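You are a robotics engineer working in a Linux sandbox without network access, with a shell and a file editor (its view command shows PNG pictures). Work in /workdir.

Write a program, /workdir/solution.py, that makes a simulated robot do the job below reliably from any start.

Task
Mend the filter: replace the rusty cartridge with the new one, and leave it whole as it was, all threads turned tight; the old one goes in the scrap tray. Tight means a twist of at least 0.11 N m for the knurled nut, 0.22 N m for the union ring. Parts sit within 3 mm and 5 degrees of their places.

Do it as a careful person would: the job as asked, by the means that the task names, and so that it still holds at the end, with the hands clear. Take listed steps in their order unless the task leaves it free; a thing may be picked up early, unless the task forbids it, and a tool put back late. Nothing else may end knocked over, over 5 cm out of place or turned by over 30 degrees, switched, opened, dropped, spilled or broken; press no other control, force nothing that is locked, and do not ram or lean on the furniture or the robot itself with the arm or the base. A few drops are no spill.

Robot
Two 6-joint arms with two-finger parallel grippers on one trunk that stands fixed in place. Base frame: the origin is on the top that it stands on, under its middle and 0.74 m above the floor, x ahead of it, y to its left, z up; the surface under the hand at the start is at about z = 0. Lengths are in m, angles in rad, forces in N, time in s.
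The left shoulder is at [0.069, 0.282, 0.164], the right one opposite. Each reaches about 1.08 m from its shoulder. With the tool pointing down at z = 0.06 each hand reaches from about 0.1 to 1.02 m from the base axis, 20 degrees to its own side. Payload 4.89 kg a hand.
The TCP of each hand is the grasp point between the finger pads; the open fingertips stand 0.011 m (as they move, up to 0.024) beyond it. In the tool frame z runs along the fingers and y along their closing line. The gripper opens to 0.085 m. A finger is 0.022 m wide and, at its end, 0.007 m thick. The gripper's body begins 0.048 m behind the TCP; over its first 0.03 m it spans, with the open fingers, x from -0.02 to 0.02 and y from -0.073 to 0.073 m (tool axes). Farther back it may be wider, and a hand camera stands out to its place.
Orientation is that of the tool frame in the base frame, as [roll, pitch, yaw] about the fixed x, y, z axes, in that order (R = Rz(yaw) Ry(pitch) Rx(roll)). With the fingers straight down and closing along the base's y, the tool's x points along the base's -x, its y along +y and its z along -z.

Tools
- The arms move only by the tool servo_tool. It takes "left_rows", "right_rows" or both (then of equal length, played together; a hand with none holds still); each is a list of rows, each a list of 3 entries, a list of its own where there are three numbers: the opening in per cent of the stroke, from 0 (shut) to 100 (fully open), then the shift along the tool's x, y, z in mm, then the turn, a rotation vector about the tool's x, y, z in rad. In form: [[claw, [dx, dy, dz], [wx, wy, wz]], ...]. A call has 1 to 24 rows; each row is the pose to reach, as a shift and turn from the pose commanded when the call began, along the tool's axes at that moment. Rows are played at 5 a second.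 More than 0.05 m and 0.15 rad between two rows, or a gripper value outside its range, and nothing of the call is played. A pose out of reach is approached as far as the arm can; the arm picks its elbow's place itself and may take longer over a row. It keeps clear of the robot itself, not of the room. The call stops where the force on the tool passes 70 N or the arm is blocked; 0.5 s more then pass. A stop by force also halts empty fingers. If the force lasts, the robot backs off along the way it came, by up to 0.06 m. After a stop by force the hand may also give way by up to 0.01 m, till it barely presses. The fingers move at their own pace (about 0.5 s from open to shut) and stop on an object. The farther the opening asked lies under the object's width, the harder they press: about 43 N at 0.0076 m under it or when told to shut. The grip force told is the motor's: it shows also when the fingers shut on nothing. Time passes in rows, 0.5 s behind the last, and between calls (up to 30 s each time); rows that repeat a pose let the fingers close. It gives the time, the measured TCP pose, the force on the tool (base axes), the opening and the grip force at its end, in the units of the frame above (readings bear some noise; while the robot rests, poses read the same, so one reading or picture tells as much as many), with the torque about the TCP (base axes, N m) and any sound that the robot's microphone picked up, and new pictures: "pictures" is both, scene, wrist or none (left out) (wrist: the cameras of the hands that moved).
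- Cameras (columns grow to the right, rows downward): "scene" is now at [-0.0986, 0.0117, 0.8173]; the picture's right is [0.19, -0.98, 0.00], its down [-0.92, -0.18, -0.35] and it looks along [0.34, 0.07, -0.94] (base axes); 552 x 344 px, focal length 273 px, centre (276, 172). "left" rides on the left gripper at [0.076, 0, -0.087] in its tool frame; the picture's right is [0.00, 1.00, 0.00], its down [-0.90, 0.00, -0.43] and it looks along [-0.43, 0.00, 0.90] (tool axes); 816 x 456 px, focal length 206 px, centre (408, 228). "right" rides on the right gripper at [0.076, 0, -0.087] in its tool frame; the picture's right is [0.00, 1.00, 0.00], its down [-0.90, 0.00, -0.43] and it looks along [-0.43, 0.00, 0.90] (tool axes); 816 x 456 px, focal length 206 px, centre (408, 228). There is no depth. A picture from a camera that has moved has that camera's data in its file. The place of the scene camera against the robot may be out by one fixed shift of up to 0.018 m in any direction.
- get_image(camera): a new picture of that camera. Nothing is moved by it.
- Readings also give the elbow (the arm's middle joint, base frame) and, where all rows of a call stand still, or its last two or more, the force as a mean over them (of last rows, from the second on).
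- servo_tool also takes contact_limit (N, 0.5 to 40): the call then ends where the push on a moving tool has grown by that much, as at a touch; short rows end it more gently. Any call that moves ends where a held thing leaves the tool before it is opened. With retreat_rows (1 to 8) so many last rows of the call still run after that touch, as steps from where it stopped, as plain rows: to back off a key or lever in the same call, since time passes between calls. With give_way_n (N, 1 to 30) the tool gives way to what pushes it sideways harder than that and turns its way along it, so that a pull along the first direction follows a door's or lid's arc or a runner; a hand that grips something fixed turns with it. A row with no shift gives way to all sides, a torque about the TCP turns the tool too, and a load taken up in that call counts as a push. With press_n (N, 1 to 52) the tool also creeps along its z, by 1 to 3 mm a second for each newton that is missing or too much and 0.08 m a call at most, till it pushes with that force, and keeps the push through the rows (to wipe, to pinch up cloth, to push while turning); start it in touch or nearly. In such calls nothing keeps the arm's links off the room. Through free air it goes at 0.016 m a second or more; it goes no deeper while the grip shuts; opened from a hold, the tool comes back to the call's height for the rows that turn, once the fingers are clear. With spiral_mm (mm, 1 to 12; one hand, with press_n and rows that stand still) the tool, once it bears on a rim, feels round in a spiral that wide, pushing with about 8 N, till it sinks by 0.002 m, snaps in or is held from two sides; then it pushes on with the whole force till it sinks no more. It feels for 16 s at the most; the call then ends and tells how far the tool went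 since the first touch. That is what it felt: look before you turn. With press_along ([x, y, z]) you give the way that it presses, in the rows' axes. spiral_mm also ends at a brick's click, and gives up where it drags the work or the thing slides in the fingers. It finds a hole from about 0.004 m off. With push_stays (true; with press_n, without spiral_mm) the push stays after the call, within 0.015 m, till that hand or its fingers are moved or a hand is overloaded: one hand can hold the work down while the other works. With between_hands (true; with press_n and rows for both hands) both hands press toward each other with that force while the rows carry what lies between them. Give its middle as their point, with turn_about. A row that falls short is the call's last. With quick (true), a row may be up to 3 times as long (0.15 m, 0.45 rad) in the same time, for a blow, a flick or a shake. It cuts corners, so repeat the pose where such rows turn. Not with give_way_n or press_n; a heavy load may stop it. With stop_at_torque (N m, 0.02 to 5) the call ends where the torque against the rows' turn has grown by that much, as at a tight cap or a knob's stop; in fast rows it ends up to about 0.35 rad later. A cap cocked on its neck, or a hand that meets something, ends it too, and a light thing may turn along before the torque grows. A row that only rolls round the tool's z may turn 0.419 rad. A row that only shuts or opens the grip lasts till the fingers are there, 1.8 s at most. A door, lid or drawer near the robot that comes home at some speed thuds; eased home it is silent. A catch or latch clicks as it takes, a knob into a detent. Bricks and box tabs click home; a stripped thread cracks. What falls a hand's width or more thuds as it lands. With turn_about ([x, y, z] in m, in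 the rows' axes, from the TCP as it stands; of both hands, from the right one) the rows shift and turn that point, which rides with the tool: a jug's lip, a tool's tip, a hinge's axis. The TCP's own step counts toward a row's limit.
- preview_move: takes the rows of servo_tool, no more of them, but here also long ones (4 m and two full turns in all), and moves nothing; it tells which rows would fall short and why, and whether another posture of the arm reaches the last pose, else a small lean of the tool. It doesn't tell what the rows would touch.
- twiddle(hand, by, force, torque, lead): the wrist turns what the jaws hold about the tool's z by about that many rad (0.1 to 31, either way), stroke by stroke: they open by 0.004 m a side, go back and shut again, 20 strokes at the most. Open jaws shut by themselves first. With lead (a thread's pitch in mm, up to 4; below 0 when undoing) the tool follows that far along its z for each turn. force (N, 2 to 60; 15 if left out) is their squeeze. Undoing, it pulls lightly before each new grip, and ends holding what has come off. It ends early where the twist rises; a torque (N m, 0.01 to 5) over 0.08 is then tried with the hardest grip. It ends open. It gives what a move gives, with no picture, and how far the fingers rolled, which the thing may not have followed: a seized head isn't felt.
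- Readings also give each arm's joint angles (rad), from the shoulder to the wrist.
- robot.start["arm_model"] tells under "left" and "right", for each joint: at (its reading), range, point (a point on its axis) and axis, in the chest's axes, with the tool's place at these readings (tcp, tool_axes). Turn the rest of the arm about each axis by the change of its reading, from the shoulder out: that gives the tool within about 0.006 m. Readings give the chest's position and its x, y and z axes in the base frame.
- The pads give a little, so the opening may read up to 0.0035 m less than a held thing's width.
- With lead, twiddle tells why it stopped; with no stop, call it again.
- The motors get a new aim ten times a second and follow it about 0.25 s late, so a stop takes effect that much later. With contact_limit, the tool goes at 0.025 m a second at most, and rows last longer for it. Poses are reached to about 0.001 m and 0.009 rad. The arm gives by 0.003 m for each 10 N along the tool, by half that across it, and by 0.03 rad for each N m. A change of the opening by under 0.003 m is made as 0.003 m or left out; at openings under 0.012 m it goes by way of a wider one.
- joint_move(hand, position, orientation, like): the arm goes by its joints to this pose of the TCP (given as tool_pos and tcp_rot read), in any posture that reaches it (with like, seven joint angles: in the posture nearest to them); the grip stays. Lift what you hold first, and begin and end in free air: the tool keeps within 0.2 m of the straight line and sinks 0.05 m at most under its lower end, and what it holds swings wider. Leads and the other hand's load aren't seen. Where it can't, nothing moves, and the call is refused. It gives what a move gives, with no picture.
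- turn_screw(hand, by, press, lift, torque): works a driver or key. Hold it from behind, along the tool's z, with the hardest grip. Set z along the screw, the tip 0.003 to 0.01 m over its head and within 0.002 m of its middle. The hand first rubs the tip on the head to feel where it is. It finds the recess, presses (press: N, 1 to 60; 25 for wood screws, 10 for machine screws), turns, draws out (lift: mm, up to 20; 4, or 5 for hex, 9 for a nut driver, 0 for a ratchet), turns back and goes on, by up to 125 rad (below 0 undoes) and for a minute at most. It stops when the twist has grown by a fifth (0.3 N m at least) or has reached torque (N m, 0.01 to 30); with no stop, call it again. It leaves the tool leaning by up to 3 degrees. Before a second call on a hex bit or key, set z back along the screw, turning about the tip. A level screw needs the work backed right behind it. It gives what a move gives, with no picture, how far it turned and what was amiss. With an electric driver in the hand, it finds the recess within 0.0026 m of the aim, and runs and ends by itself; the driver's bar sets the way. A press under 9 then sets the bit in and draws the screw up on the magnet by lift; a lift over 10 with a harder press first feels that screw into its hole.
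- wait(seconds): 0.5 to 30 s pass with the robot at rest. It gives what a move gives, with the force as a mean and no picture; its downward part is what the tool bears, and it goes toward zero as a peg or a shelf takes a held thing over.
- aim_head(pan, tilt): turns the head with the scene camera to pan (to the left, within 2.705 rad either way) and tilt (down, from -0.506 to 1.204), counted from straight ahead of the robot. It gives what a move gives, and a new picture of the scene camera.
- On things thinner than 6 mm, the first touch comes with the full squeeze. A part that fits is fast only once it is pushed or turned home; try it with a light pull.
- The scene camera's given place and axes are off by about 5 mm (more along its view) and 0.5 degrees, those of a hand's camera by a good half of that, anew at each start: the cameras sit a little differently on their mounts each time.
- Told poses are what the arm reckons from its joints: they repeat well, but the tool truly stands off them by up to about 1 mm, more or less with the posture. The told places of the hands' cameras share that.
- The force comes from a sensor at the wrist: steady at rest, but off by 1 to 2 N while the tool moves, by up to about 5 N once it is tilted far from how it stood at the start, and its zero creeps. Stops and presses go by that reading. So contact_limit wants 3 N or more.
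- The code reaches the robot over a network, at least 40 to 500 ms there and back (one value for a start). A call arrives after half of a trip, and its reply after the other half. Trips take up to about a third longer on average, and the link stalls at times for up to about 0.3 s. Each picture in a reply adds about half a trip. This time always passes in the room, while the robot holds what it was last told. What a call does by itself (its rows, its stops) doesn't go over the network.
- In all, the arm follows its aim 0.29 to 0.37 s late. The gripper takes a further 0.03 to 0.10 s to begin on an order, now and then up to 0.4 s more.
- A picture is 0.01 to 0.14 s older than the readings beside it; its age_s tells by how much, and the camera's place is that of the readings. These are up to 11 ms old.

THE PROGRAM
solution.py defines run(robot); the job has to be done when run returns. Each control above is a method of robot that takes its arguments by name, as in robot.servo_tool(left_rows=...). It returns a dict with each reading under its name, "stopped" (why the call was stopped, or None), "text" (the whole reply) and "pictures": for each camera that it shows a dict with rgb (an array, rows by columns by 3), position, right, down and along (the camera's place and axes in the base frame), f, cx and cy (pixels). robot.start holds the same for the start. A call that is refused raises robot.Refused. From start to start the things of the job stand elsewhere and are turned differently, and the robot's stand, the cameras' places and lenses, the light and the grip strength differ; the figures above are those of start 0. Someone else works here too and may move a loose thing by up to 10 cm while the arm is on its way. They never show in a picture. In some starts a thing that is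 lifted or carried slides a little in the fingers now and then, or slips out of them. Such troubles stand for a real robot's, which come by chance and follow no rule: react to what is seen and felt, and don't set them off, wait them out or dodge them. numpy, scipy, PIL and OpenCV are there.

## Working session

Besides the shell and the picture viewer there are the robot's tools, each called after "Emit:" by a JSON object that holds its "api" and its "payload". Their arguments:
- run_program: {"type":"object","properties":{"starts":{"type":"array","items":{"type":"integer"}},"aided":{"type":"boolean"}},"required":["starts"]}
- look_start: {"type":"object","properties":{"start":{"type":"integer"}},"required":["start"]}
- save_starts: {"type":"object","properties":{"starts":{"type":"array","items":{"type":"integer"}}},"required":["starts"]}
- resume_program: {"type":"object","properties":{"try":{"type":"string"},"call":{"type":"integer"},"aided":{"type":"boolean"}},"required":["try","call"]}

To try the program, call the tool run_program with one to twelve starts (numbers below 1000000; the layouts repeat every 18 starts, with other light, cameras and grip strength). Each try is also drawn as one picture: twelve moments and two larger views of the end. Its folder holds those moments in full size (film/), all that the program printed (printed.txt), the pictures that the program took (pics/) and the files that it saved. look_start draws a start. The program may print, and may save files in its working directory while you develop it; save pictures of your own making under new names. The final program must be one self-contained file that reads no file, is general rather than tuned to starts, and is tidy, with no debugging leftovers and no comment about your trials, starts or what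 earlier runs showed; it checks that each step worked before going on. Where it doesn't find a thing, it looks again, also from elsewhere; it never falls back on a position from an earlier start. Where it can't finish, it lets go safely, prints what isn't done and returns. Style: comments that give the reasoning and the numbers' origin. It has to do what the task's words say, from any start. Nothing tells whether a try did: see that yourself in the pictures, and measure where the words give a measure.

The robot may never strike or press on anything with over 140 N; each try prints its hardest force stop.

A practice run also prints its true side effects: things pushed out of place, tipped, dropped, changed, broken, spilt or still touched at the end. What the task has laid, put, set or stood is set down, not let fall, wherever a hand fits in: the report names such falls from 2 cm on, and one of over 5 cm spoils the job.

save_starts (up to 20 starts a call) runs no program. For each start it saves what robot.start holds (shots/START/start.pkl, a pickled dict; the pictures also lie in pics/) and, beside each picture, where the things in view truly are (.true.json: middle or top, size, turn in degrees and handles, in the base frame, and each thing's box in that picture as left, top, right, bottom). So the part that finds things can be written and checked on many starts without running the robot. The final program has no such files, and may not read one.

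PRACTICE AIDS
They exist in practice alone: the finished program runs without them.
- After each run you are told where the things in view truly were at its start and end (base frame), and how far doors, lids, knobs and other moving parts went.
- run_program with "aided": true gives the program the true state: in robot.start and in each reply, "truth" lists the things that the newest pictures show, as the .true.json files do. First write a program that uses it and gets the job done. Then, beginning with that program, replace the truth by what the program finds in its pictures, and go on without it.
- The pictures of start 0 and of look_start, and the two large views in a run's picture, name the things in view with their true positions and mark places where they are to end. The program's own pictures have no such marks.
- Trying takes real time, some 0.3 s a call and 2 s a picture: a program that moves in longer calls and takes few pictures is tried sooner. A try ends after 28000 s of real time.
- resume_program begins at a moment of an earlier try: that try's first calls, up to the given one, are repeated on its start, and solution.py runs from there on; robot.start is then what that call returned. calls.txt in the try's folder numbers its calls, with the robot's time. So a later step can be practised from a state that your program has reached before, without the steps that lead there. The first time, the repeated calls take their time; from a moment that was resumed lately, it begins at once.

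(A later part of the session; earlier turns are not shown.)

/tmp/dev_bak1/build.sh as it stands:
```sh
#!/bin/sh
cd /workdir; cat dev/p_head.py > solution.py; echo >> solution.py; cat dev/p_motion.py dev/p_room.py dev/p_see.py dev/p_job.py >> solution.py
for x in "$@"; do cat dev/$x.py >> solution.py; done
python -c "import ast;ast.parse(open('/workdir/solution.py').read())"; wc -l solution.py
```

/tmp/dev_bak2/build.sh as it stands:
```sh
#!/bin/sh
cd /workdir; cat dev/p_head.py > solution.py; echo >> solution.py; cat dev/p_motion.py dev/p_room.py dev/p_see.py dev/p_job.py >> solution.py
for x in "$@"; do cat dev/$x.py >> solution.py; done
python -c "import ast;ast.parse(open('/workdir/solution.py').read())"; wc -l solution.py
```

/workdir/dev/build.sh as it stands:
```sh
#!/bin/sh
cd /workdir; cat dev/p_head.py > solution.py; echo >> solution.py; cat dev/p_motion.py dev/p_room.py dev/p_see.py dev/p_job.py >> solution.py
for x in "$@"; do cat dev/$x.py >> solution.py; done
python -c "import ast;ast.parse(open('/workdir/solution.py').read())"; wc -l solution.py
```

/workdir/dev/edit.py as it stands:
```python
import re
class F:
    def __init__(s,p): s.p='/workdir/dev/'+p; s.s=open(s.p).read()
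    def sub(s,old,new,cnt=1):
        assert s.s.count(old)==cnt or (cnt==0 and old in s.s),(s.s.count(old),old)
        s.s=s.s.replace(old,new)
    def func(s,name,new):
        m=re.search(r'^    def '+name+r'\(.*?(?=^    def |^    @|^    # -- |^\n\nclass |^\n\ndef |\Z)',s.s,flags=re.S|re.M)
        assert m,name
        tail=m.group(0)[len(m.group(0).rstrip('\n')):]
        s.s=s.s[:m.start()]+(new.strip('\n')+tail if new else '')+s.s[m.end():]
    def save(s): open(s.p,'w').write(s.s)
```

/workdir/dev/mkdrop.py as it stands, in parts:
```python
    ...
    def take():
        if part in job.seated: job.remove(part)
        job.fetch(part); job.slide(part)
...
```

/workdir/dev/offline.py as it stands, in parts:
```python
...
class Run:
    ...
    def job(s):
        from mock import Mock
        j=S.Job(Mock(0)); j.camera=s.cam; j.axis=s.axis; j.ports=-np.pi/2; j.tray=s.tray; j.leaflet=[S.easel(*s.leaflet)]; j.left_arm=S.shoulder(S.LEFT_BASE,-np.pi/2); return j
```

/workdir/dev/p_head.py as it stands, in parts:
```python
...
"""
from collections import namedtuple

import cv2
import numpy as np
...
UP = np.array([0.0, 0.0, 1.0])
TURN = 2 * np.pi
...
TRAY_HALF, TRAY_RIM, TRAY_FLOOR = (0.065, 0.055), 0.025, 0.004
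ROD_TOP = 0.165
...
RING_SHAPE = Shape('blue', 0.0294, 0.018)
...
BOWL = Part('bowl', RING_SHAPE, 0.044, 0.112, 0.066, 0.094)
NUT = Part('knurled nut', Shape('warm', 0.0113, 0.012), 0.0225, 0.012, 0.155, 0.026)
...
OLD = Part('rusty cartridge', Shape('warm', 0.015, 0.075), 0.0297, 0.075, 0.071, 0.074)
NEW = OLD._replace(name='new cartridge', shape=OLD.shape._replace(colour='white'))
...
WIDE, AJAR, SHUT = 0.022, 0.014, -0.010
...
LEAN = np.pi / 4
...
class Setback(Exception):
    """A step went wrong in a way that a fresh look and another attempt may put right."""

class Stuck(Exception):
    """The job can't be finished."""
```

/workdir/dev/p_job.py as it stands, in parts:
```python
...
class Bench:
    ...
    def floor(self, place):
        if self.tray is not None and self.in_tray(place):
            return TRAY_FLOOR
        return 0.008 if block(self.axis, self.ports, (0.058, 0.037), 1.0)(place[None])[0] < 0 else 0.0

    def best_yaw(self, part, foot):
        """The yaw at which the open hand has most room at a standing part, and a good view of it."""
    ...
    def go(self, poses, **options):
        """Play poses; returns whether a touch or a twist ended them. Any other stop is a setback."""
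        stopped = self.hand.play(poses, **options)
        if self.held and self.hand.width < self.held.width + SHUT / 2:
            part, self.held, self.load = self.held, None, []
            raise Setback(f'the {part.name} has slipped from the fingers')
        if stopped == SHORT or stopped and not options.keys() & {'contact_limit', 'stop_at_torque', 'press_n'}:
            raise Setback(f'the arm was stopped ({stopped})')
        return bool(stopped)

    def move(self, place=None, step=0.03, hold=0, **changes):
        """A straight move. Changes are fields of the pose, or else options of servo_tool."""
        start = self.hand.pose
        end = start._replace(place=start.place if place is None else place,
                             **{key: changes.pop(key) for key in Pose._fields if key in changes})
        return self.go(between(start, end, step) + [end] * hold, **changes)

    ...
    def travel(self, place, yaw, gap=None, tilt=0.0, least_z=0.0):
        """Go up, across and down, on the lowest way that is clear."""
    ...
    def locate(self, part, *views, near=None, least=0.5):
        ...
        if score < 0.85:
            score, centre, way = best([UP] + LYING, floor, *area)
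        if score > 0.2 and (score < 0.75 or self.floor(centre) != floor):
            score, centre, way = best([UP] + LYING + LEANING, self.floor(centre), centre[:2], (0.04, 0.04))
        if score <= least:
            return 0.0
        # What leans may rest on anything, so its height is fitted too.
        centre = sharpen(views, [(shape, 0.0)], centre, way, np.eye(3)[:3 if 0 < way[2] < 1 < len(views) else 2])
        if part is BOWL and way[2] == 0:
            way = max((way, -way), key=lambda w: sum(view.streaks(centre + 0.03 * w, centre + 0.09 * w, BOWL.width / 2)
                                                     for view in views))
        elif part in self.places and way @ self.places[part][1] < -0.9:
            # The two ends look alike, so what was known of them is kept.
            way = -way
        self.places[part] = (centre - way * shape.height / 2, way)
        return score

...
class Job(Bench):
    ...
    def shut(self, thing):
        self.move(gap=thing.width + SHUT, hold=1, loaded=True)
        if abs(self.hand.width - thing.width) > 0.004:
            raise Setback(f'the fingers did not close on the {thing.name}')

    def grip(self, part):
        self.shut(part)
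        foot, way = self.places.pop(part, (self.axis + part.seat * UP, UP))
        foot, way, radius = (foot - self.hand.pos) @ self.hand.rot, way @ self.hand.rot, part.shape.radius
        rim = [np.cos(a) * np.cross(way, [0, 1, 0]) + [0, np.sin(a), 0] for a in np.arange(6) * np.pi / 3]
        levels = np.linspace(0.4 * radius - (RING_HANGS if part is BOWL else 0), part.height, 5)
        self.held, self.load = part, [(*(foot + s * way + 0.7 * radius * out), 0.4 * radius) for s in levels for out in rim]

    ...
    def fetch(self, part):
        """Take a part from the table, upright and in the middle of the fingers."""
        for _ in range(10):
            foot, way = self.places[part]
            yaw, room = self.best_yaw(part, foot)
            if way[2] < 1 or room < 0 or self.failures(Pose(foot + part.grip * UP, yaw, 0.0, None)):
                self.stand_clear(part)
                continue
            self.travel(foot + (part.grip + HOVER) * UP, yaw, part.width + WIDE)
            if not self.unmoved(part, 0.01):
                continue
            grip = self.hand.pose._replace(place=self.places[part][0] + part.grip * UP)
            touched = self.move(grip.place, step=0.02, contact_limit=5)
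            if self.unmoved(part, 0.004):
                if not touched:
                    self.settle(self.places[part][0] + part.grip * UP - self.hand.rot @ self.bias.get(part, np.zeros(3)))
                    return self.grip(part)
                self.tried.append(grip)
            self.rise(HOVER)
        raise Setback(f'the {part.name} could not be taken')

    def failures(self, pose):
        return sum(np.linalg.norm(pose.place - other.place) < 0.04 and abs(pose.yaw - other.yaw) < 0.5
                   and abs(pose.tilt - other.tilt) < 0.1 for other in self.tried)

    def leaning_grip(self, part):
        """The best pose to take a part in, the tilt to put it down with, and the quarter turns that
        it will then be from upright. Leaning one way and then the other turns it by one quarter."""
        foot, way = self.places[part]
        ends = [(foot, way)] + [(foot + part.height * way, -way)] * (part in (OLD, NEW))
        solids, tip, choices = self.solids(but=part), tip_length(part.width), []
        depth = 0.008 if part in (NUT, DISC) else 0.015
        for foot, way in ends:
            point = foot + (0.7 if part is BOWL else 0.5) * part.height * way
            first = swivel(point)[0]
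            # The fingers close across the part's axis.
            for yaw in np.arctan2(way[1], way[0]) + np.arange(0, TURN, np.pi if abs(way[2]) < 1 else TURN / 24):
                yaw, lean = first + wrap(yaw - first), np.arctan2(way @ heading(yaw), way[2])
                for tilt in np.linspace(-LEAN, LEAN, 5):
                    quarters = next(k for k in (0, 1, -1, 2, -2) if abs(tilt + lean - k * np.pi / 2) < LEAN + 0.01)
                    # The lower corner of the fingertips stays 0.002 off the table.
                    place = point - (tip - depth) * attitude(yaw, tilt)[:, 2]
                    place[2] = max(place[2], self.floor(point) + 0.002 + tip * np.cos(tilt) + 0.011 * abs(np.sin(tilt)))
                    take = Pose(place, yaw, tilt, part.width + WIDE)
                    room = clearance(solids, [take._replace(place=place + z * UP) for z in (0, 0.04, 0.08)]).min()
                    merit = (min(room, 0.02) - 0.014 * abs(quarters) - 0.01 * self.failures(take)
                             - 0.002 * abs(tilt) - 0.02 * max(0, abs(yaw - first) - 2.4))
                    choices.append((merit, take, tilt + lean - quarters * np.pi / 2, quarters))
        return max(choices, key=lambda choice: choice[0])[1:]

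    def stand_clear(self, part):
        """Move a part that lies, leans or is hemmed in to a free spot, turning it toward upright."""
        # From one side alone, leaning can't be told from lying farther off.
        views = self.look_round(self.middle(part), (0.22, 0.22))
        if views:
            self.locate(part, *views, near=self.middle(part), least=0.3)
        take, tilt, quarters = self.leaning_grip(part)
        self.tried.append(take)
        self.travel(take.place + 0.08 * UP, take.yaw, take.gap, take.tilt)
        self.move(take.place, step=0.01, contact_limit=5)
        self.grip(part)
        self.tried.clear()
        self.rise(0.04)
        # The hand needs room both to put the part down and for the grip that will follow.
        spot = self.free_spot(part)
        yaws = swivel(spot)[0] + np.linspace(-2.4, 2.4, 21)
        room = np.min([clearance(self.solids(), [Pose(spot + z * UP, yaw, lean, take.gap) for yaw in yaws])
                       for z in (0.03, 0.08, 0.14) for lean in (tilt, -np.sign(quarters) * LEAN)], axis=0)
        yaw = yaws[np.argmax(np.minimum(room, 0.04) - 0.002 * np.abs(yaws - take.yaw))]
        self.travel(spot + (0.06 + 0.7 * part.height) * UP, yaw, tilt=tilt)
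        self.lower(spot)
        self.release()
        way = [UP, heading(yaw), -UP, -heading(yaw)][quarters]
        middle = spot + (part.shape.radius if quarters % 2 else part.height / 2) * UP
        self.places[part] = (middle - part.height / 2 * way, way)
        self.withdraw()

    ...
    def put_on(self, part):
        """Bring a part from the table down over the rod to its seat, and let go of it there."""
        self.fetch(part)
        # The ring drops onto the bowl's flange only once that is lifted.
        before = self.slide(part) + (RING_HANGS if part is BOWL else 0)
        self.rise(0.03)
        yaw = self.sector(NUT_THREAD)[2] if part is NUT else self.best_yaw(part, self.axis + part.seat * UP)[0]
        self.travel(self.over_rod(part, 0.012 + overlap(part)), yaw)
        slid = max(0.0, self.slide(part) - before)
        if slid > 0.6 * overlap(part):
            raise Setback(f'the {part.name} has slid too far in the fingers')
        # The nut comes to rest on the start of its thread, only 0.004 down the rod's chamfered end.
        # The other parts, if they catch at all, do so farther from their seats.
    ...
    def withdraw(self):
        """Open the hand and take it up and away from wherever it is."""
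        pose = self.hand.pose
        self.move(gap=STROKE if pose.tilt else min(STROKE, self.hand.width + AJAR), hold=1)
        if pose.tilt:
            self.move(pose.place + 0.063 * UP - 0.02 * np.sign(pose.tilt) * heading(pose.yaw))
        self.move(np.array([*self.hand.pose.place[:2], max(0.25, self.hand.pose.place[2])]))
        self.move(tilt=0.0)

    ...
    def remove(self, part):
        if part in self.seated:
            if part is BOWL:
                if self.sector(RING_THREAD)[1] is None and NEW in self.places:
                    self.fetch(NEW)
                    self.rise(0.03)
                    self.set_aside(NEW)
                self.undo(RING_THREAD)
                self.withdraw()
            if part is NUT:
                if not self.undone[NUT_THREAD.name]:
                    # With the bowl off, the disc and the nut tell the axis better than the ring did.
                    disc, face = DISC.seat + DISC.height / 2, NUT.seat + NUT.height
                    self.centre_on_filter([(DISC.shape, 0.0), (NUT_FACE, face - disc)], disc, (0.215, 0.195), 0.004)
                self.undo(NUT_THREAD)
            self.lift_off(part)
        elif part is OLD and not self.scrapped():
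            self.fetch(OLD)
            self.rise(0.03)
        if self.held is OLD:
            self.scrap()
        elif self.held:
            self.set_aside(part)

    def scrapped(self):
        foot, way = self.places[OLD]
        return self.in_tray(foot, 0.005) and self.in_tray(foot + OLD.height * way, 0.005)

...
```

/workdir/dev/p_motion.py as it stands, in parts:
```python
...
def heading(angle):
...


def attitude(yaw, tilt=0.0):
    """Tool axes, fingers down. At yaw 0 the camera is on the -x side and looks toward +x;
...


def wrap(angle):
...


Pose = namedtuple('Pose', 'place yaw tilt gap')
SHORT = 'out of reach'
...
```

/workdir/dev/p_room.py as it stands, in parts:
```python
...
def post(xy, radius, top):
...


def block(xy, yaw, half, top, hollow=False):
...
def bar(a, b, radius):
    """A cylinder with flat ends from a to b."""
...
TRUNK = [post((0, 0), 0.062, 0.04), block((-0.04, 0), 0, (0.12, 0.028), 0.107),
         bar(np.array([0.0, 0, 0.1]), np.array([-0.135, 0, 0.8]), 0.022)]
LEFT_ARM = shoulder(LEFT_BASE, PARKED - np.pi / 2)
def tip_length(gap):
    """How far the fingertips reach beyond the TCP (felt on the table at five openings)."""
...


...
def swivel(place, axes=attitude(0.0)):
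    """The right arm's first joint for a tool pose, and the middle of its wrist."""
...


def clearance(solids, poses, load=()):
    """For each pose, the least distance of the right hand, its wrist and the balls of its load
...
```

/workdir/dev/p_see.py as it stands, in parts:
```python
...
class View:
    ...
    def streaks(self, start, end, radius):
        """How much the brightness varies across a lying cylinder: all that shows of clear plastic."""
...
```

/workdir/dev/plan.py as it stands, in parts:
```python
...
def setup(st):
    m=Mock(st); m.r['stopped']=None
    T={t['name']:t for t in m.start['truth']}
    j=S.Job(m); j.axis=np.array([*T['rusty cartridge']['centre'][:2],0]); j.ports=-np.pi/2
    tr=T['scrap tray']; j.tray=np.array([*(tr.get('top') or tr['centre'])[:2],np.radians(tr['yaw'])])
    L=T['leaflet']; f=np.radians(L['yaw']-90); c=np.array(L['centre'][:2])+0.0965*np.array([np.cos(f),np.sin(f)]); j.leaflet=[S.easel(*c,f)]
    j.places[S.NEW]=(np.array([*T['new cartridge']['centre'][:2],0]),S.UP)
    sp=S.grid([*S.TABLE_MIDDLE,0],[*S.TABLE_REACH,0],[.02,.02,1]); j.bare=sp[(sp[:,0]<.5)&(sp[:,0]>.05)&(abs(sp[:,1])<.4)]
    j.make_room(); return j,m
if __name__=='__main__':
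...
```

```bash
cd /workdir && rm -rf /tmp/dev_bak3 && cp -r dev /tmp/dev_bak3 && cd dev && python - <<'E'
from edit import F
f=F('p_see.py'); f.func('streaks',''); f.save()
f=F('p_head.py')
f.sub('''class Stuck(Exception):''','''class OutOfReach(Setback):
    """The arm came to the end of its reach, or too near the robot's body."""


class Stuck(Exception):''')
f.sub('''from collections import namedtuple
''','''from collections import namedtuple
from contextlib import suppress
''')
f.save()
f=F('p_job.py')
f.func('solids','''
    def fixtures(self, but=None, stack=True):
        """What the hand must not touch at all."""
        solids = TRUNK + LEFT_ARM + self.leaflet
        if self.tray is not None:
            solids.append(block(self.tray, self.tray[2], TRAY_HALF, TRAY_RIM, hollow=True))
        if self.axis is not None and stack:
            solids += [block(self.axis, self.ports, (0.058, 0.037), 0.008), post(self.axis, 0.027, 0.072),
                       block(self.axis, self.ports, (0.058, 0.015), 0.048), post(self.axis, 0.003, ROD_TOP)]
            solids += [post(self.axis, part.width / 2 + 0.001, part.seat + part.height)
                       for part in self.seated if part is not but]
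        return solids

    def solids(self, but=None, stack=True):
        return self.fixtures(but, stack) + [bar(foot, foot + part.height * way, part.shape.radius)
                                            for part, (foot, way) in self.places.items() if part is not but]
''')
f.sub('''        if stopped == SHORT or stopped and not options.keys() & {'contact_limit', 'stop_at_torque', 'press_n'}:
''','''        if stopped == SHORT:
            raise OutOfReach('the hand fell short of its goal')
        if stopped and not options.keys() & {'contact_limit', 'stop_at_torque', 'press_n'}:
''')
f.func('rise','''
    def rise(self, by, aside=0.0):
        """Go up, as far as the arm reaches."""
        with suppress(OutOfReach):
            self.move(self.hand.pose.place + by * UP + aside)
''')
f.sub('''        if part is BOWL and way[2] == 0:
            way = max((way, -way), key=lambda w: sum(view.streaks(centre + 0.03 * w, centre + 0.09 * w, BOWL.width / 2)
                                                     for view in views))
        elif part in self.places and way @ self.places[part][1] < -0.9:
            # The two ends look alike, so what was known of them is kept.
''','''        if part is NUT and part in self.places and way @ self.places[part][1] < -0.9:
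            # The two ends look alike, so what was known of them is kept.
''')
f.sub('''        if abs(self.hand.width - thing.width) > 0.004:
''','''        # The pads give, so the opening reads less than the width rather than more.
        if not -0.004 < self.hand.width - thing.width < 0.002:
''')
f.func('failures','''
    def failures(self, pose):
        """The failed grips near a pose; one in the same attitude counts for more."""
        return sum(1 + 0.3 * (abs(pose.yaw - other.yaw) < 0.5 and abs(pose.tilt - other.tilt) < 0.1)
                   for other in self.tried if np.linalg.norm(pose.place - other.place) < 0.04)
''')
f.func('leaning_grip','''
    def leaning_grip(self, part):
        """The best pose to take a part in, the tilt to put it down with, and the quarter turns that
        it will then be from upright. Leaning one way and then the other turns it by one quarter."""
        middle, way = self.middle(part), self.places[part][1]
        # A cartridge may stand on either end. Of a lying bowl only the ring is seen, so its sides
        # are tried in turn: on the wrong one the fingers find nothing, or else the wider flange.
        ways = [way, -way] if part in (OLD, NEW) or part is BOWL and way[2] == 0 else [way]
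        solids, fixtures, tip = self.solids(but=part), self.fixtures(), tip_length(part.width)
        if part is BOWL:
            solids.append(bar(middle - RING_SHAPE.height / 2 * way, middle + RING_SHAPE.height / 2 * way, RING_SHAPE.radius))
        choices = []
        for way, share in product(ways, (0.5, 0.8) if part in (OLD, NEW) else (0.5,)):
            foot = middle - part.shape.height / 2 * way
            point = foot + share * part.height * way
            first = swivel(point)[0]
            # The fingers close across the part's axis.
            yaws = np.arctan2(way[1], way[0]) + np.arange(0, TURN, np.pi if abs(way[2]) < 1 else TURN / 24)
            for yaw, tilt in product(first + wrap(yaws - first), np.linspace(-LEAN, LEAN, 5)):
                lean = tilt + np.arctan2(way @ heading(yaw), way[2])
                quarters = next(k for k in (0, 1, -1, 2, -2) if abs(lean - k * np.pi / 2) < LEAN + 0.01)
                # The fingertips go 0.01 past the axis, but their lower corner stays 0.002 off the table.
                place = point - (tip - 0.01) * attitude(yaw, tilt)[:, 2]
                place[2] = max(place[2], self.floor(point) + 0.002 + tip * np.cos(tilt) + 0.011 * abs(np.sin(tilt)))
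                path = [Pose(place + z * UP, yaw, tilt, part.width + WIDE) for z in (0, 0.025, 0.05, 0.08)]
                # To brush a loose part is a far smaller evil than to meet a fixed one.
                room = min(0.02, clearance(solids, path).min(), 5 * (clearance(fixtures, path).min() - 0.005))
                merit = (room - 0.014 * abs(quarters) - 0.035 * self.failures(path[0]) - 0.002 * abs(tilt)
                         - 0.005 * share - 0.02 * max(0, abs(yaw - first) - 2.4))
                choices.append((merit, (foot, way), path[0], lean - quarters * np.pi / 2, quarters))
        _, self.places[part], *choice = max(choices, key=lambda choice: choice[0])
        return choice
''')
f.sub('''        self.move(take.place, step=0.01, contact_limit=5)
        self.grip(part)
''','''        if self.move(take.place, step=0.003, contact_limit=5) and self.hand.pos[2] > take.place[2] + 0.006:
            raise Setback(f'the hand met something on its way to the {part.name}')
        self.grip(part)
''')
f.sub('''        self.travel(spot + (0.06 + 0.7 * part.height) * UP, yaw, tilt=tilt)
''','''        # The ring may have slid along the bowl, which then reaches farther out than is known.
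        self.travel(spot + (0.05 + 0.8 * part.height) * UP, yaw, tilt=tilt, least_z=0.3 if part is BOWL else 0.0)
''')
f.sub('''        if pose.tilt:
            self.move(pose.place + 0.063 * UP - 0.02 * np.sign(pose.tilt) * heading(pose.yaw))
        self.move(np.array([*self.hand.pose.place[:2], max(0.25, self.hand.pose.place[2])]))
''','''        if pose.tilt:
            self.rise(0.063, aside=-0.02 * np.sign(pose.tilt) * heading(pose.yaw))
        self.rise(max(0.0, 0.25 - self.hand.pose.place[2]))
''')
f.sub('''        elif part is OLD and not self.scrapped():
''','''        elif not self.scrapped() if part is OLD else part is BOWL and self.places[BOWL][1][2] < 1:
''')
f.sub('''            self.fetch(OLD)
            self.rise(0.03)
''','''            self.fetch(part)
            self.rise(0.03)
''')
f.save()
f=F('p_head.py'); f.sub('''from contextlib import suppress
''','''from contextlib import suppress
from itertools import product
'''); f.save()
E
cd ..; sed -i 's/j.make_room(); return/return/' dev/plan.py; sed -i 's/; j.left_arm=S.shoulder(S.LEFT_BASE,-np.pi\/2)//' dev/offline.py; dev/build.sh; python dev/plan.py; grep -n "def remove" -A24 dev/p_job.py
```

```text
1313 solution.py
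0 axis [0.19 0.15] ring 1.32-2.54 bowl [0.07 0.24]  nut [0.15 0.02] disc [0.09 0.14] rooms 63 62 28 21
1 axis [0.19 0.15] ring 1.55-2.72 bowl [0.07 0.24]  nut [0.31 0.2 ] disc [ 0.33 -0.12] rooms 28 62 42 73
2 axis [0.19 0.15] ring 1.37-2.60 bowl [0.29 0.  ]  nut [0.07 0.24] disc [0.31 0.12] rooms 44 92 46 27
3 axis [0.19 0.15] ring 0.97-2.19 bowl [0.17 0.  ]  nut [0.07 0.24] disc [ 0.39 -0.06] rooms 28 29 46 30
4 axis [0.19 0.1 ] ring 0.92-1.86 bowl [0.07 0.22]  nut [0.19 0.26] disc [ 0.31 -0.14] rooms 27 79 32 54
5 axis [0.19 0.05] ring 1.40-2.62 bowl [0.19 0.22]  nut [ 0.19 -0.1 ] disc [0.07 0.16] rooms 27 72 54 22
6 axis [0.19 0.15] ring 2.07-2.72 bowl [0.31 0.  ]  nut [0.07 0.24] disc [0.31 0.1 ] rooms 25 51 46 33
7 axis [0.09 0.15] ring 1.77-2.71 bowl [0.21 0.14]  nut [0.21 0.26] disc [ 0.29 -0.2 ] rooms 29 47 26 65
8 axis [0.19 0.15] ring 0.97-2.19 bowl [0.27 0.  ]  nut [0.07 0.24] disc [ 0.37 -0.08] rooms 29 91 46 41
9 axis [0.19 0.15] ring 0.97-1.72 bowl [0.25 0.  ]  nut [0.07 0.24] disc [ 0.37 -0.08] rooms 26 88 46 52
10 axis [0.19 0.15] ring 1.72-2.72 bowl [ 0.19 -0.02]  nut [0.09 0.26] disc [ 0.37 -0.1 ] rooms 27 49 26 52
11 axis [0.19 0.05] ring 1.34-2.57 bowl [0.19 0.22]  nut [ 0.19 -0.1 ] disc [0.07 0.16] rooms 32 72 41 22
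12 axis [0.19 0.15] ring 1.08-2.31 bowl [ 0.35 -0.14]  nut [0.09 0.26] disc [0.29 0.24] rooms 18 75 28 30
13 axis [0.19 0.1 ] ring 1.04-2.27 bowl [0.07 0.22]  nut [0.19 0.26] disc [0.29 0.24] rooms 54 79 32 47
14 axis [0.19 0.15] ring 1.14-2.37 bowl [0.17 0.  ]  nut [0.07 0.24] disc [ 0.41 -0.04] rooms 27 29 46 37
15 axis [0.19 0.15] ring 1.49-2.72 bowl [0.07 0.24]  nut [0.29 0.24] disc [ 0.25 -0.16] rooms 19 62 36 69
16 axis [0.14 0.15] ring 1.57-2.80 bowl [ 0.31 -0.06]  nut [0.27 0.06] disc [0.25 0.16] rooms 4 96 28 30
17 axis [0.19 0.1 ] ring 0.92-1.57 bowl [0.07 0.22]  nut [0.19 0.26] disc [0.29 0.22] rooms 29 79 32 54
666:    def remove(self, part):
667-        if part in self.seated:
668-            if part is BOWL:
669-                if self.sector(RING_THREAD)[1] is None and NEW in self.places:
670-                    self.fetch(NEW)
671-                    self.rise(0.03)
672-                    self.set_aside(NEW)
673-                self.undo(RING_THREAD)
674-                self.withdraw()
675-            if part is NUT:
676-                if not self.undone[NUT_THREAD.name]:
677-                    # With the bowl off, the disc and the nut tell the axis better than the ring did.
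678-                    disc, face = DISC.seat + DISC.height / 2, NUT.seat + NUT.height
679-                    self.centre_on_filter([(DISC.shape, 0.0), (NUT_FACE, face - disc)], disc, (0.215, 0.195), 0.004)
680-                self.undo(NUT_THREAD)
681-            self.lift_off(part)
682-        elif not self.scrapped() if part is OLD else part is BOWL and self.places[BOWL][1][2] < 1:
683-            self.fetch(part)
684-            self.rise(0.03)
685-        if self.held is OLD:
686-            self.scrap()
687-        elif self.held:
688-            self.set_aside(part)
689-
690-    def scrapped(self):
```

```bash
cd /workdir/dev && python - <<'E'
from edit import F
f=F('p_job.py')
f.sub('''        elif not self.scrapped() if part is OLD else part is BOWL and self.places[BOWL][1][2] < 1:
''','''        elif (part is OLD and not self.scrapped()) or (part is BOWL and self.places[BOWL][1][2] < 1):
            # Both have fallen. A lying bowl is too poorly seen to be left in the arm's way.
''')
f.save()
E
cd ..; dev/build.sh; python - <<'E'
import sys; sys.path.insert(0,'/workdir/dev')
from plan import *
for st in (12,15,16):
    j,m=setup(st); print(st,j.places[S.NEW][0],j.best_yaw(S.NEW,j.places[S.NEW][0]))
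# lying cartridge beside the nut (cramped)
j,m=setup(10); j.seated=[]
j.places[S.BOWL]=(np.array([.254,-.005,0]),S.UP); j.places[S.NUT]=(np.array([.149,.019,0]),S.UP)
w=np.array([-.26,.97,0]); w/=np.linalg.norm(w); j.places[S.OLD]=(np.array([.185,.029,.015])-.0375*w,w)
import time; t=time.time()
for k in range(4):
    take,tilt,q=j.leaning_grip(S.OLD); j.tried.append(take)
    path=[take._replace(place=take.place+z*S.UP) for z in (0,.025,.05,.08)]
    print(np.round(take.place,3),np.round(take[1:],2),round(tilt,2),q,S.clearance(j.fixtures(),path).min().round(3),S.clearance(j.solids(but=S.OLD),path).min().round(3),round(time.time()-t,1))
E
```

```text
1314 solution.py
12 [0.048 0.163 0.   ] (np.float64(1.5507408253939363), np.float64(0.017558303739509132))
15 [0.078 0.138 0.   ] (np.float64(1.4874558910109474), np.float64(0.019107641254272875))
16 [0.077 0.067 0.   ] (np.float64(2.0188210005099823), np.float64(0.004177827663664126))
[0.179 0.051 0.029] [-1.31  0.    0.05] 0.0 -1 0.016 0.001 0.2
[ 0.193 -0.002  0.026] [-1.31 -0.79  0.05] 0.79 0 0.032 -0.027 0.3
[0.179 0.051 0.029] [1.83 0.   0.05] 0.0 1 0.016 0.001 0.5
[0.191 0.007 0.029] [-1.31  0.    0.05] 0.0 1 0.042 -0.021 0.7
```

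```bash
cd /workdir/dev && python - <<'E'
from edit import F
f=F('p_job.py')
f.sub('''                room = min(0.02, clearance(solids, path).min(), 5 * (clearance(fixtures, path).min() - 0.005))
                merit = (room - 0.014 * abs(quarters)''','''                room = min(0.02, clearance(solids, path).min(), 3 * (clearance(fixtures, path).min() - 0.005))
                merit = (min(room, 3 * room) - 0.014 * abs(quarters)''')
f.sub('''                merit = (min(room, 3 * room) - 0.014 * abs(quarters) - 0.035 * self.failures(path[0]) - 0.002 * abs(tilt)
                         - 0.005 * share - 0.02 * max(0, abs(yaw - first) - 2.4))''','''                merit = (min(room, 3 * room) - 0.035 * self.failures(path[0]) - 0.014 * abs(quarters)
                         - 0.002 * abs(tilt) - 0.005 * share - 0.02 * max(0, abs(yaw - first) - 2.4))''')
f.save()
E
cd ..; dev/build.sh shim
```

```text
1443 solution.py
```

Emit:
{"api": "run_program", "payload": {"starts": [45,46,47,48,49,50,51,52,53,54,55,56], "aided": true}}

```text
start 45: the program ran to its end; ended at 703 s after 393 calls; force stops 0; side effects: none; picture: runs/021_start45/film.png
truly, at the start (base frame, m): new cartridge middle [0.256, 0.18, 0.038], turned 127.0 degrees; end disc middle [0.19, 0.15, 0.15], turned -90.0 degrees; filter bowl middle [0.19, 0.15, 0.122], turned -90.0 degrees; knurled nut middle [0.19, 0.15, 0.161], turned -90.0 degrees; union ring middle [0.19, 0.15, 0.065], turned -90.0 degrees; rusty cartridge middle [0.19, 0.15, 0.109], turned -90.0 degrees; scrap tray top [0.21, -0.18, 0.004], turned -90.0 degrees; leaflet middle [0.488, 0.229, 0.133], turned -98.0 degrees
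truly, at the end (base frame, m): new cartridge middle [0.191, 0.15, 0.108], turned 33.0 degrees; end disc middle [0.19, 0.151, 0.15], turned -28.0 degrees; filter bowl middle [0.19, 0.15, 0.122], turned -89.0 degrees; knurled nut middle [0.19, 0.15, 0.161], turned 36.0 degrees; union ring middle [0.19, 0.15, 0.065], turned -67.0 degrees; rusty cartridge middle [0.214, -0.178, 0.042], turned -80.0 degrees; scrap tray top [0.21, -0.18, 0.004], turned -90.0 degrees; scrap tray middle [0.21, -0.18, 0.013], turned -90.0 degrees
end #393 t=703

start 46: the program ran to its end; ended at 683 s after 369 calls; force stops 0; side effects: none; picture: runs/021_start46/film.png
truly, at the start (base frame, m): new cartridge middle [0.118, 0.159, 0.038], turned -134.0 degrees; end disc middle [0.19, 0.15, 0.15], turned -90.0 degrees; filter bowl middle [0.19, 0.15, 0.122], turned -90.0 degrees; knurled nut middle [0.19, 0.15, 0.161], turned -90.0 degrees; union ring middle [0.19, 0.15, 0.065], turned -90.0 degrees; rusty cartridge middle [0.19, 0.15, 0.109], turned -90.0 degrees; scrap tray top [0.21, -0.18, 0.004], turned -90.0 degrees; leaflet middle [0.453, 0.219, 0.133], turned -93.0 degrees
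truly, at the end (base frame, m): new cartridge middle [0.19, 0.149, 0.108], turned -76.0 degrees; end disc middle [0.19, 0.151, 0.15], turned -89.0 degrees; filter bowl middle [0.19, 0.15, 0.122], turned -89.0 degrees; knurled nut middle [0.19, 0.15, 0.161], turned 20.0 degrees; union ring middle [0.19, 0.15, 0.065], turned -49.0 degrees; rusty cartridge middle [0.208, -0.181, 0.042], turned -80.0 degrees; scrap tray top [0.21, -0.18, 0.004], turned -90.0 degrees; scrap tray middle [0.21, -0.18, 0.013], turned -90.0 degrees; leaflet middle [0.453, 0.219, 0.133], turned -93.0 degrees
end #369 t=683

start 47: the program ran to its end; ended at 692 s after 319 calls; force stops 0; side effects: none; picture: runs/021_start47/film.png
truly, at the start (base frame, m): new cartridge middle [0.067, -0.095, 0.038], turned -63.0 degrees; end disc middle [0.19, 0.05, 0.15], turned -90.0 degrees; filter bowl middle [0.19, 0.05, 0.122], turned -90.0 degrees; knurled nut middle [0.19, 0.05, 0.161], turned -90.0 degrees; union ring middle [0.19, 0.05, 0.065], turned -90.0 degrees; rusty cartridge middle [0.19, 0.05, 0.109], turned -90.0 degrees; scrap tray top [0.21, -0.28, 0.004], turned -90.0 degrees; leaflet middle [0.441, -0.028, 0.133], turned -74.0 degrees
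truly, at the end (base frame, m): new cartridge middle [0.067, -0.095, 0.038], turned -63.0 degrees; end disc middle [0.071, 0.161, 0.005], turned -95.0 degrees; filter bowl middle [0.19, 0.221, 0.056], turned -92.0 degrees; knurled nut middle [0.19, -0.1, 0.006], turned -95.0 degrees; union ring middle [0.19, 0.222, 0.009], turned -51.0 degrees; rusty cartridge middle [0.27, -0.081, 0.038], turned -84.0 degrees; scrap tray top [0.21, -0.28, 0.004], turned -90.0 degrees; leaflet middle [0.441, -0.028, 0.133], turned -74.0 degrees; scrap tray middle [0.21, -0.28, 0.013], turned -90.0 degrees
#143 Setback: the hand fell short of its goal.
#166 Setback: the hand fell short of its goal.
#191 Setback: the hand fell short of its goal.
#213 Setback: the hand fell short of its goal.
#235 Setback: the hand fell short of its goal.
#260 Setback: the hand fell short of its goal.
#288 Setback: the hand fell short of its goal.
#310 Setback: the hand fell short of its goal.
#310 Giving up: too many setbacks. Not done: take off the rusty cartridge; fit the new cartridge; fit the end disc; fit the knurled nut; fit the bowl; see that the rusty cartridge is in the tray.
end #319 t=692

start 48: the program ran to its end; ended at 732 s after 395 calls; force stops 0; side effects: none; picture: runs/021_start48/film.png
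truly, at the start (base frame, m): new cartridge middle [0.048, 0.163, 0.038], turned -155.0 degrees; end disc middle [0.19, 0.15, 0.15], turned -90.0 degrees; filter bowl middle [0.19, 0.15, 0.122], turned -90.0 degrees; knurled nut middle [0.19, 0.15, 0.161], turned -90.0 degrees; union ring middle [0.19, 0.15, 0.065], turned -90.0 degrees; rusty cartridge middle [0.19, 0.15, 0.109], turned -90.0 degrees; scrap tray top [0.169, -0.105, 0.004], turned 91.0 degrees; leaflet middle [0.447, 0.17, 0.133], turned -106.0 degrees; scrap tray middle [0.169, -0.105, 0.013], turned 91.0 degrees
truly, at the end (base frame, m): new cartridge middle [0.19, 0.149, 0.108], turned -158.0 degrees; end disc middle [0.19, 0.15, 0.15], turned -90.0 degrees; filter bowl middle [0.19, 0.15, 0.122], turned -85.0 degrees; knurled nut middle [0.19, 0.15, 0.161], turned 50.0 degrees; union ring middle [0.19, 0.15, 0.065], turned -45.0 degrees; rusty cartridge middle [0.17, -0.111, 0.042], turned -85.0 degrees; scrap tray top [0.169, -0.105, 0.004], turned 91.0 degrees; scrap tray middle [0.169, -0.105, 0.013], turned 91.0 degrees; leaflet middle [0.447, 0.17, 0.133], turned -106.0 degrees
#120 Setback: the knurled nut has slipped from the fingers.
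#285 Setback: the bowl has slid too far in the fingers.
end #395 t=732

start 49: the program ran to its end; ended at 727 s after 361 calls; force stops 0; side effects: none; picture: runs/021_start49/film.png
truly, at the start (base frame, m): new cartridge middle [0.216, -0.094, 0.038], turned 38.0 degrees; end disc middle [0.19, 0.1, 0.15], turned -90.0 degrees; filter bowl middle [0.19, 0.1, 0.122], turned -90.0 degrees; knurled nut middle [0.19, 0.1, 0.161], turned -90.0 degrees; union ring middle [0.19, 0.1, 0.065], turned -90.0 degrees; rusty cartridge middle [0.19, 0.1, 0.109], turned -90.0 degrees; scrap tray top [0.21, -0.23, 0.004], turned -90.0 degrees; leaflet middle [0.434, 0.057, 0.133], turned -106.0 degrees
truly, at the end (base frame, m): new cartridge middle [0.19, 0.099, 0.109], turned 48.0 degrees; end disc middle [0.19, 0.1, 0.15], turned -90.0 degrees; filter bowl middle [0.19, 0.1, 0.122], turned -90.0 degrees; knurled nut middle [0.19, 0.1, 0.161], turned 159.0 degrees; union ring middle [0.19, 0.1, 0.065], turned -75.0 degrees; rusty cartridge middle [0.209, -0.226, 0.042], turned -89.0 degrees; scrap tray top [0.21, -0.23, 0.004], turned -90.0 degrees; leaflet middle [0.434, 0.057, 0.133], turned -106.0 degrees; scrap tray middle [0.21, -0.23, 0.013], turned -90.0 degrees
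end #361 t=727

start 50: the program ran to its end; ended at 691 s after 341 calls; force stops 0; side effects: none; picture: runs/021_start50/film.png
truly, at the start (base frame, m): new cartridge middle [0.283, -0.035, 0.038], turned -104.0 degrees; end disc middle [0.19, 0.15, 0.15], turned -90.0 degrees; filter bowl middle [0.19, 0.15, 0.122], turned -90.0 degrees; union ring middle [0.19, 0.15, 0.065], turned -90.0 degrees; rusty cartridge middle [0.19, 0.15, 0.109], turned -90.0 degrees; scrap tray top [0.21, -0.18, 0.004], turned -90.0 degrees; leaflet middle [0.457, 0.263, 0.133], turned -102.0 degrees
truly, at the end (base frame, m): new cartridge middle [0.19, 0.149, 0.108], turned -107.0 degrees; end disc middle [0.19, 0.15, 0.15], turned -90.0 degrees; filter bowl middle [0.19, 0.15, 0.122], turned -90.0 degrees; knurled nut middle [0.19, 0.15, 0.161], turned 77.0 degrees; union ring middle [0.19, 0.15, 0.065], turned -50.0 degrees; rusty cartridge middle [0.21, -0.178, 0.042], turned -91.0 degrees; scrap tray top [0.21, -0.18, 0.004], turned -90.0 degrees; scrap tray middle [0.21, -0.18, 0.013], turned -90.0 degrees
end #341 t=691

start 51: the program ran to its end; ended at 702 s after 354 calls; force stops 0; side effects: none; picture: runs/021_start51/film.png
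truly, at the start (base frame, m): new cartridge middle [0.077, 0.138, 0.038], turned -15.0 degrees; end disc middle [0.19, 0.15, 0.15], turned -90.0 degrees; filter bowl middle [0.19, 0.15, 0.122], turned -90.0 degrees; knurled nut middle [0.19, 0.15, 0.161], turned -90.0 degrees; union ring middle [0.19, 0.15, 0.065], turned -90.0 degrees; rusty cartridge middle [0.19, 0.15, 0.109], turned -90.0 degrees; scrap tray top [0.246, 0.006, 0.004], turned 5.0 degrees; leaflet middle [0.489, 0.049, 0.133], turned -83.0 degrees
truly, at the end (base frame, m): new cartridge middle [0.19, 0.149, 0.108], turned -16.0 degrees; end disc middle [0.19, 0.151, 0.15], turned -164.0 degrees; filter bowl middle [0.19, 0.15, 0.122], turned -90.0 degrees; knurled nut middle [0.19, 0.15, 0.161], turned 20.0 degrees; union ring middle [0.19, 0.15, 0.065], turned -78.0 degrees; rusty cartridge middle [0.281, -0.017, 0.042], turned -88.0 degrees; scrap tray top [0.246, 0.006, 0.004], turned 5.0 degrees; scrap tray middle [0.246, 0.006, 0.013], turned 5.0 degrees; leaflet middle [0.489, 0.049, 0.133], turned -83.0 degrees
end #354 t=702

start 52: the program ran to its end; ended at 745 s after 350 calls; force stops 0; side effects: none; picture: runs/021_start52/film.png
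truly, at the start (base frame, m): new cartridge middle [0.077, 0.067, 0.038], turned 69.0 degrees; end disc middle [0.14, 0.15, 0.15], turned -90.0 degrees; filter bowl middle [0.14, 0.15, 0.122], turned -90.0 degrees; knurled nut middle [0.14, 0.15, 0.161], turned -90.0 degrees; union ring middle [0.14, 0.15, 0.065], turned -90.0 degrees; rusty cartridge middle [0.14, 0.15, 0.109], turned -90.0 degrees; scrap tray top [0.13, -0.077, 0.004], turned 83.0 degrees; leaflet middle [0.394, 0.267, 0.133], turned -69.0 degrees
truly, at the end (base frame, m): new cartridge middle [0.14, 0.149, 0.108], turned 45.0 degrees; end disc middle [0.14, 0.15, 0.15], turned -90.0 degrees; filter bowl middle [0.14, 0.15, 0.122], turned -90.0 degrees; knurled nut middle [0.14, 0.15, 0.161], turned 23.0 degrees; union ring middle [0.14, 0.15, 0.065], turned -69.0 degrees; rusty cartridge middle [0.129, -0.08, 0.042], turned -92.0 degrees; scrap tray top [0.13, -0.077, 0.004], turned 83.0 degrees; scrap tray middle [0.13, -0.077, 0.013], turned 83.0 degrees
end #350 t=745

start 53: the program ran to its end; ended at 689 s after 379 calls; force stops 0; side effects: none; picture: runs/021_start53/film.png
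truly, at the start (base frame, m): new cartridge middle [0.282, 0.066, 0.038], turned -97.0 degrees; filter bowl middle [0.19, 0.1, 0.122], turned -90.0 degrees; knurled nut middle [0.19, 0.1, 0.161], turned -90.0 degrees; union ring middle [0.19, 0.1, 0.065], turned -90.0 degrees; rusty cartridge middle [0.19, 0.1, 0.109], turned -90.0 degrees; scrap tray top [0.25, -0.086, 0.004], turned -122.0 degrees; leaflet middle [0.494, 0.059, 0.133], turned -86.0 degrees
truly, at the end (base frame, m): new cartridge middle [0.19, 0.099, 0.108], turned -98.0 degrees; end disc middle [0.19, 0.1, 0.15], turned -90.0 degrees; filter bowl middle [0.19, 0.1, 0.122], turned -90.0 degrees; knurled nut middle [0.19, 0.1, 0.161], turned 20.0 degrees; union ring middle [0.19, 0.1, 0.065], turned -57.0 degrees; rusty cartridge middle [0.25, -0.089, 0.042], turned -91.0 degrees; scrap tray top [0.25, -0.086, 0.004], turned -122.0 degrees; scrap tray middle [0.25, -0.086, 0.013], turned -122.0 degrees; leaflet middle [0.494, 0.059, 0.133], turned -86.0 degrees
end #379 t=689

start 54: the program ran to its end; ended at 709 s after 353 calls; force stops 0; side effects: none; picture: runs/021_start54/film.png
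truly, at the start (base frame, m): new cartridge middle [0.227, -0.025, 0.038], turned -11.0 degrees; end disc middle [0.19, 0.15, 0.15], turned -90.0 degrees; filter bowl middle [0.19, 0.15, 0.122], turned -90.0 degrees; knurled nut middle [0.19, 0.15, 0.161], turned -90.0 degrees; union ring middle [0.19, 0.15, 0.065], turned -90.0 degrees; rusty cartridge middle [0.19, 0.15, 0.109], turned -90.0 degrees; scrap tray top [0.21, -0.18, 0.004], turned -90.0 degrees; leaflet middle [0.436, 0.163, 0.133], turned -87.0 degrees
truly, at the end (base frame, m): new cartridge middle [0.19, 0.149, 0.108], turned -18.0 degrees; end disc middle [0.19, 0.15, 0.15], turned 57.0 degrees; filter bowl middle [0.19, 0.15, 0.122], turned -90.0 degrees; knurled nut middle [0.19, 0.15, 0.161], turned 53.0 degrees; union ring middle [0.19, 0.15, 0.065], turned -76.0 degrees; rusty cartridge middle [0.214, -0.179, 0.042], turned -79.0 degrees; scrap tray top [0.21, -0.18, 0.004], turned -90.0 degrees; scrap tray middle [0.21, -0.18, 0.013], turned -90.0 degrees; leaflet middle [0.436, 0.163, 0.133], turned -87.0 degrees
end #353 t=708

start 55: the program ran to its end; ended at 678 s after 350 calls; force stops 0; side effects: none; picture: runs/021_start55/film.png
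truly, at the start (base frame, m): new cartridge middle [0.139, -0.001, 0.038], turned -95.0 degrees; end disc middle [0.19, 0.15, 0.15], turned -90.0 degrees; filter bowl middle [0.19, 0.15, 0.122], turned -90.0 degrees; knurled nut middle [0.19, 0.15, 0.161], turned -90.0 degrees; union ring middle [0.19, 0.15, 0.065], turned -90.0 degrees; rusty cartridge middle [0.19, 0.15, 0.109], turned -90.0 degrees; scrap tray top [0.259, 0.018, 0.004], turned 23.0 degrees; leaflet middle [0.497, 0.169, 0.133], turned -88.0 degrees; scrap tray middle [0.259, 0.018, 0.013], turned 23.0 degrees
truly, at the end (base frame, m): new cartridge middle [0.19, 0.15, 0.108], turned -168.0 degrees; end disc middle [0.191, 0.15, 0.15], turned -89.0 degrees; filter bowl middle [0.19, 0.15, 0.122], turned -90.0 degrees; knurled nut middle [0.19, 0.15, 0.161], turned 22.0 degrees; union ring middle [0.19, 0.15, 0.065], turned -54.0 degrees; rusty cartridge middle [0.297, 0.009, 0.042], turned -86.0 degrees; scrap tray top [0.259, 0.018, 0.004], turned 23.0 degrees; scrap tray middle [0.259, 0.018, 0.013], turned 23.0 degrees; leaflet middle [0.497, 0.169, 0.133], turned -88.0 degrees
end #350 t=678

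start 56: the program ran to its end; ended at 680 s after 346 calls; force stops 0; side effects: none; picture: runs/021_start56/film.png
truly, at the start (base frame, m): new cartridge middle [0.285, 0.224, 0.038], turned -146.0 degrees; end disc middle [0.19, 0.15, 0.15], turned -90.0 degrees; filter bowl middle [0.19, 0.15, 0.122], turned -90.0 degrees; knurled nut middle [0.19, 0.15, 0.161], turned -90.0 degrees; union ring middle [0.19, 0.15, 0.065], turned -90.0 degrees; rusty cartridge middle [0.19, 0.15, 0.109], turned -90.0 degrees; scrap tray top [0.166, -0.11, 0.004], turned -48.0 degrees; leaflet middle [0.494, 0.088, 0.133], turned -87.0 degrees
truly, at the end (base frame, m): new cartridge middle [0.19, 0.15, 0.108], turned -141.0 degrees; end disc middle [0.19, 0.15, 0.15], turned -73.0 degrees; filter bowl middle [0.19, 0.15, 0.122], turned -89.0 degrees; knurled nut middle [0.19, 0.15, 0.161], turned 26.0 degrees; union ring middle [0.19, 0.15, 0.065], turned -48.0 degrees; rusty cartridge middle [0.163, -0.107, 0.042], turned -83.0 degrees; scrap tray top [0.166, -0.11, 0.004], turned -48.0 degrees; scrap tray middle [0.166, -0.11, 0.013], turned -48.0 degrees; leaflet middle [0.494, 0.088, 0.133], turned -87.0 degrees
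end #346 t=680
```

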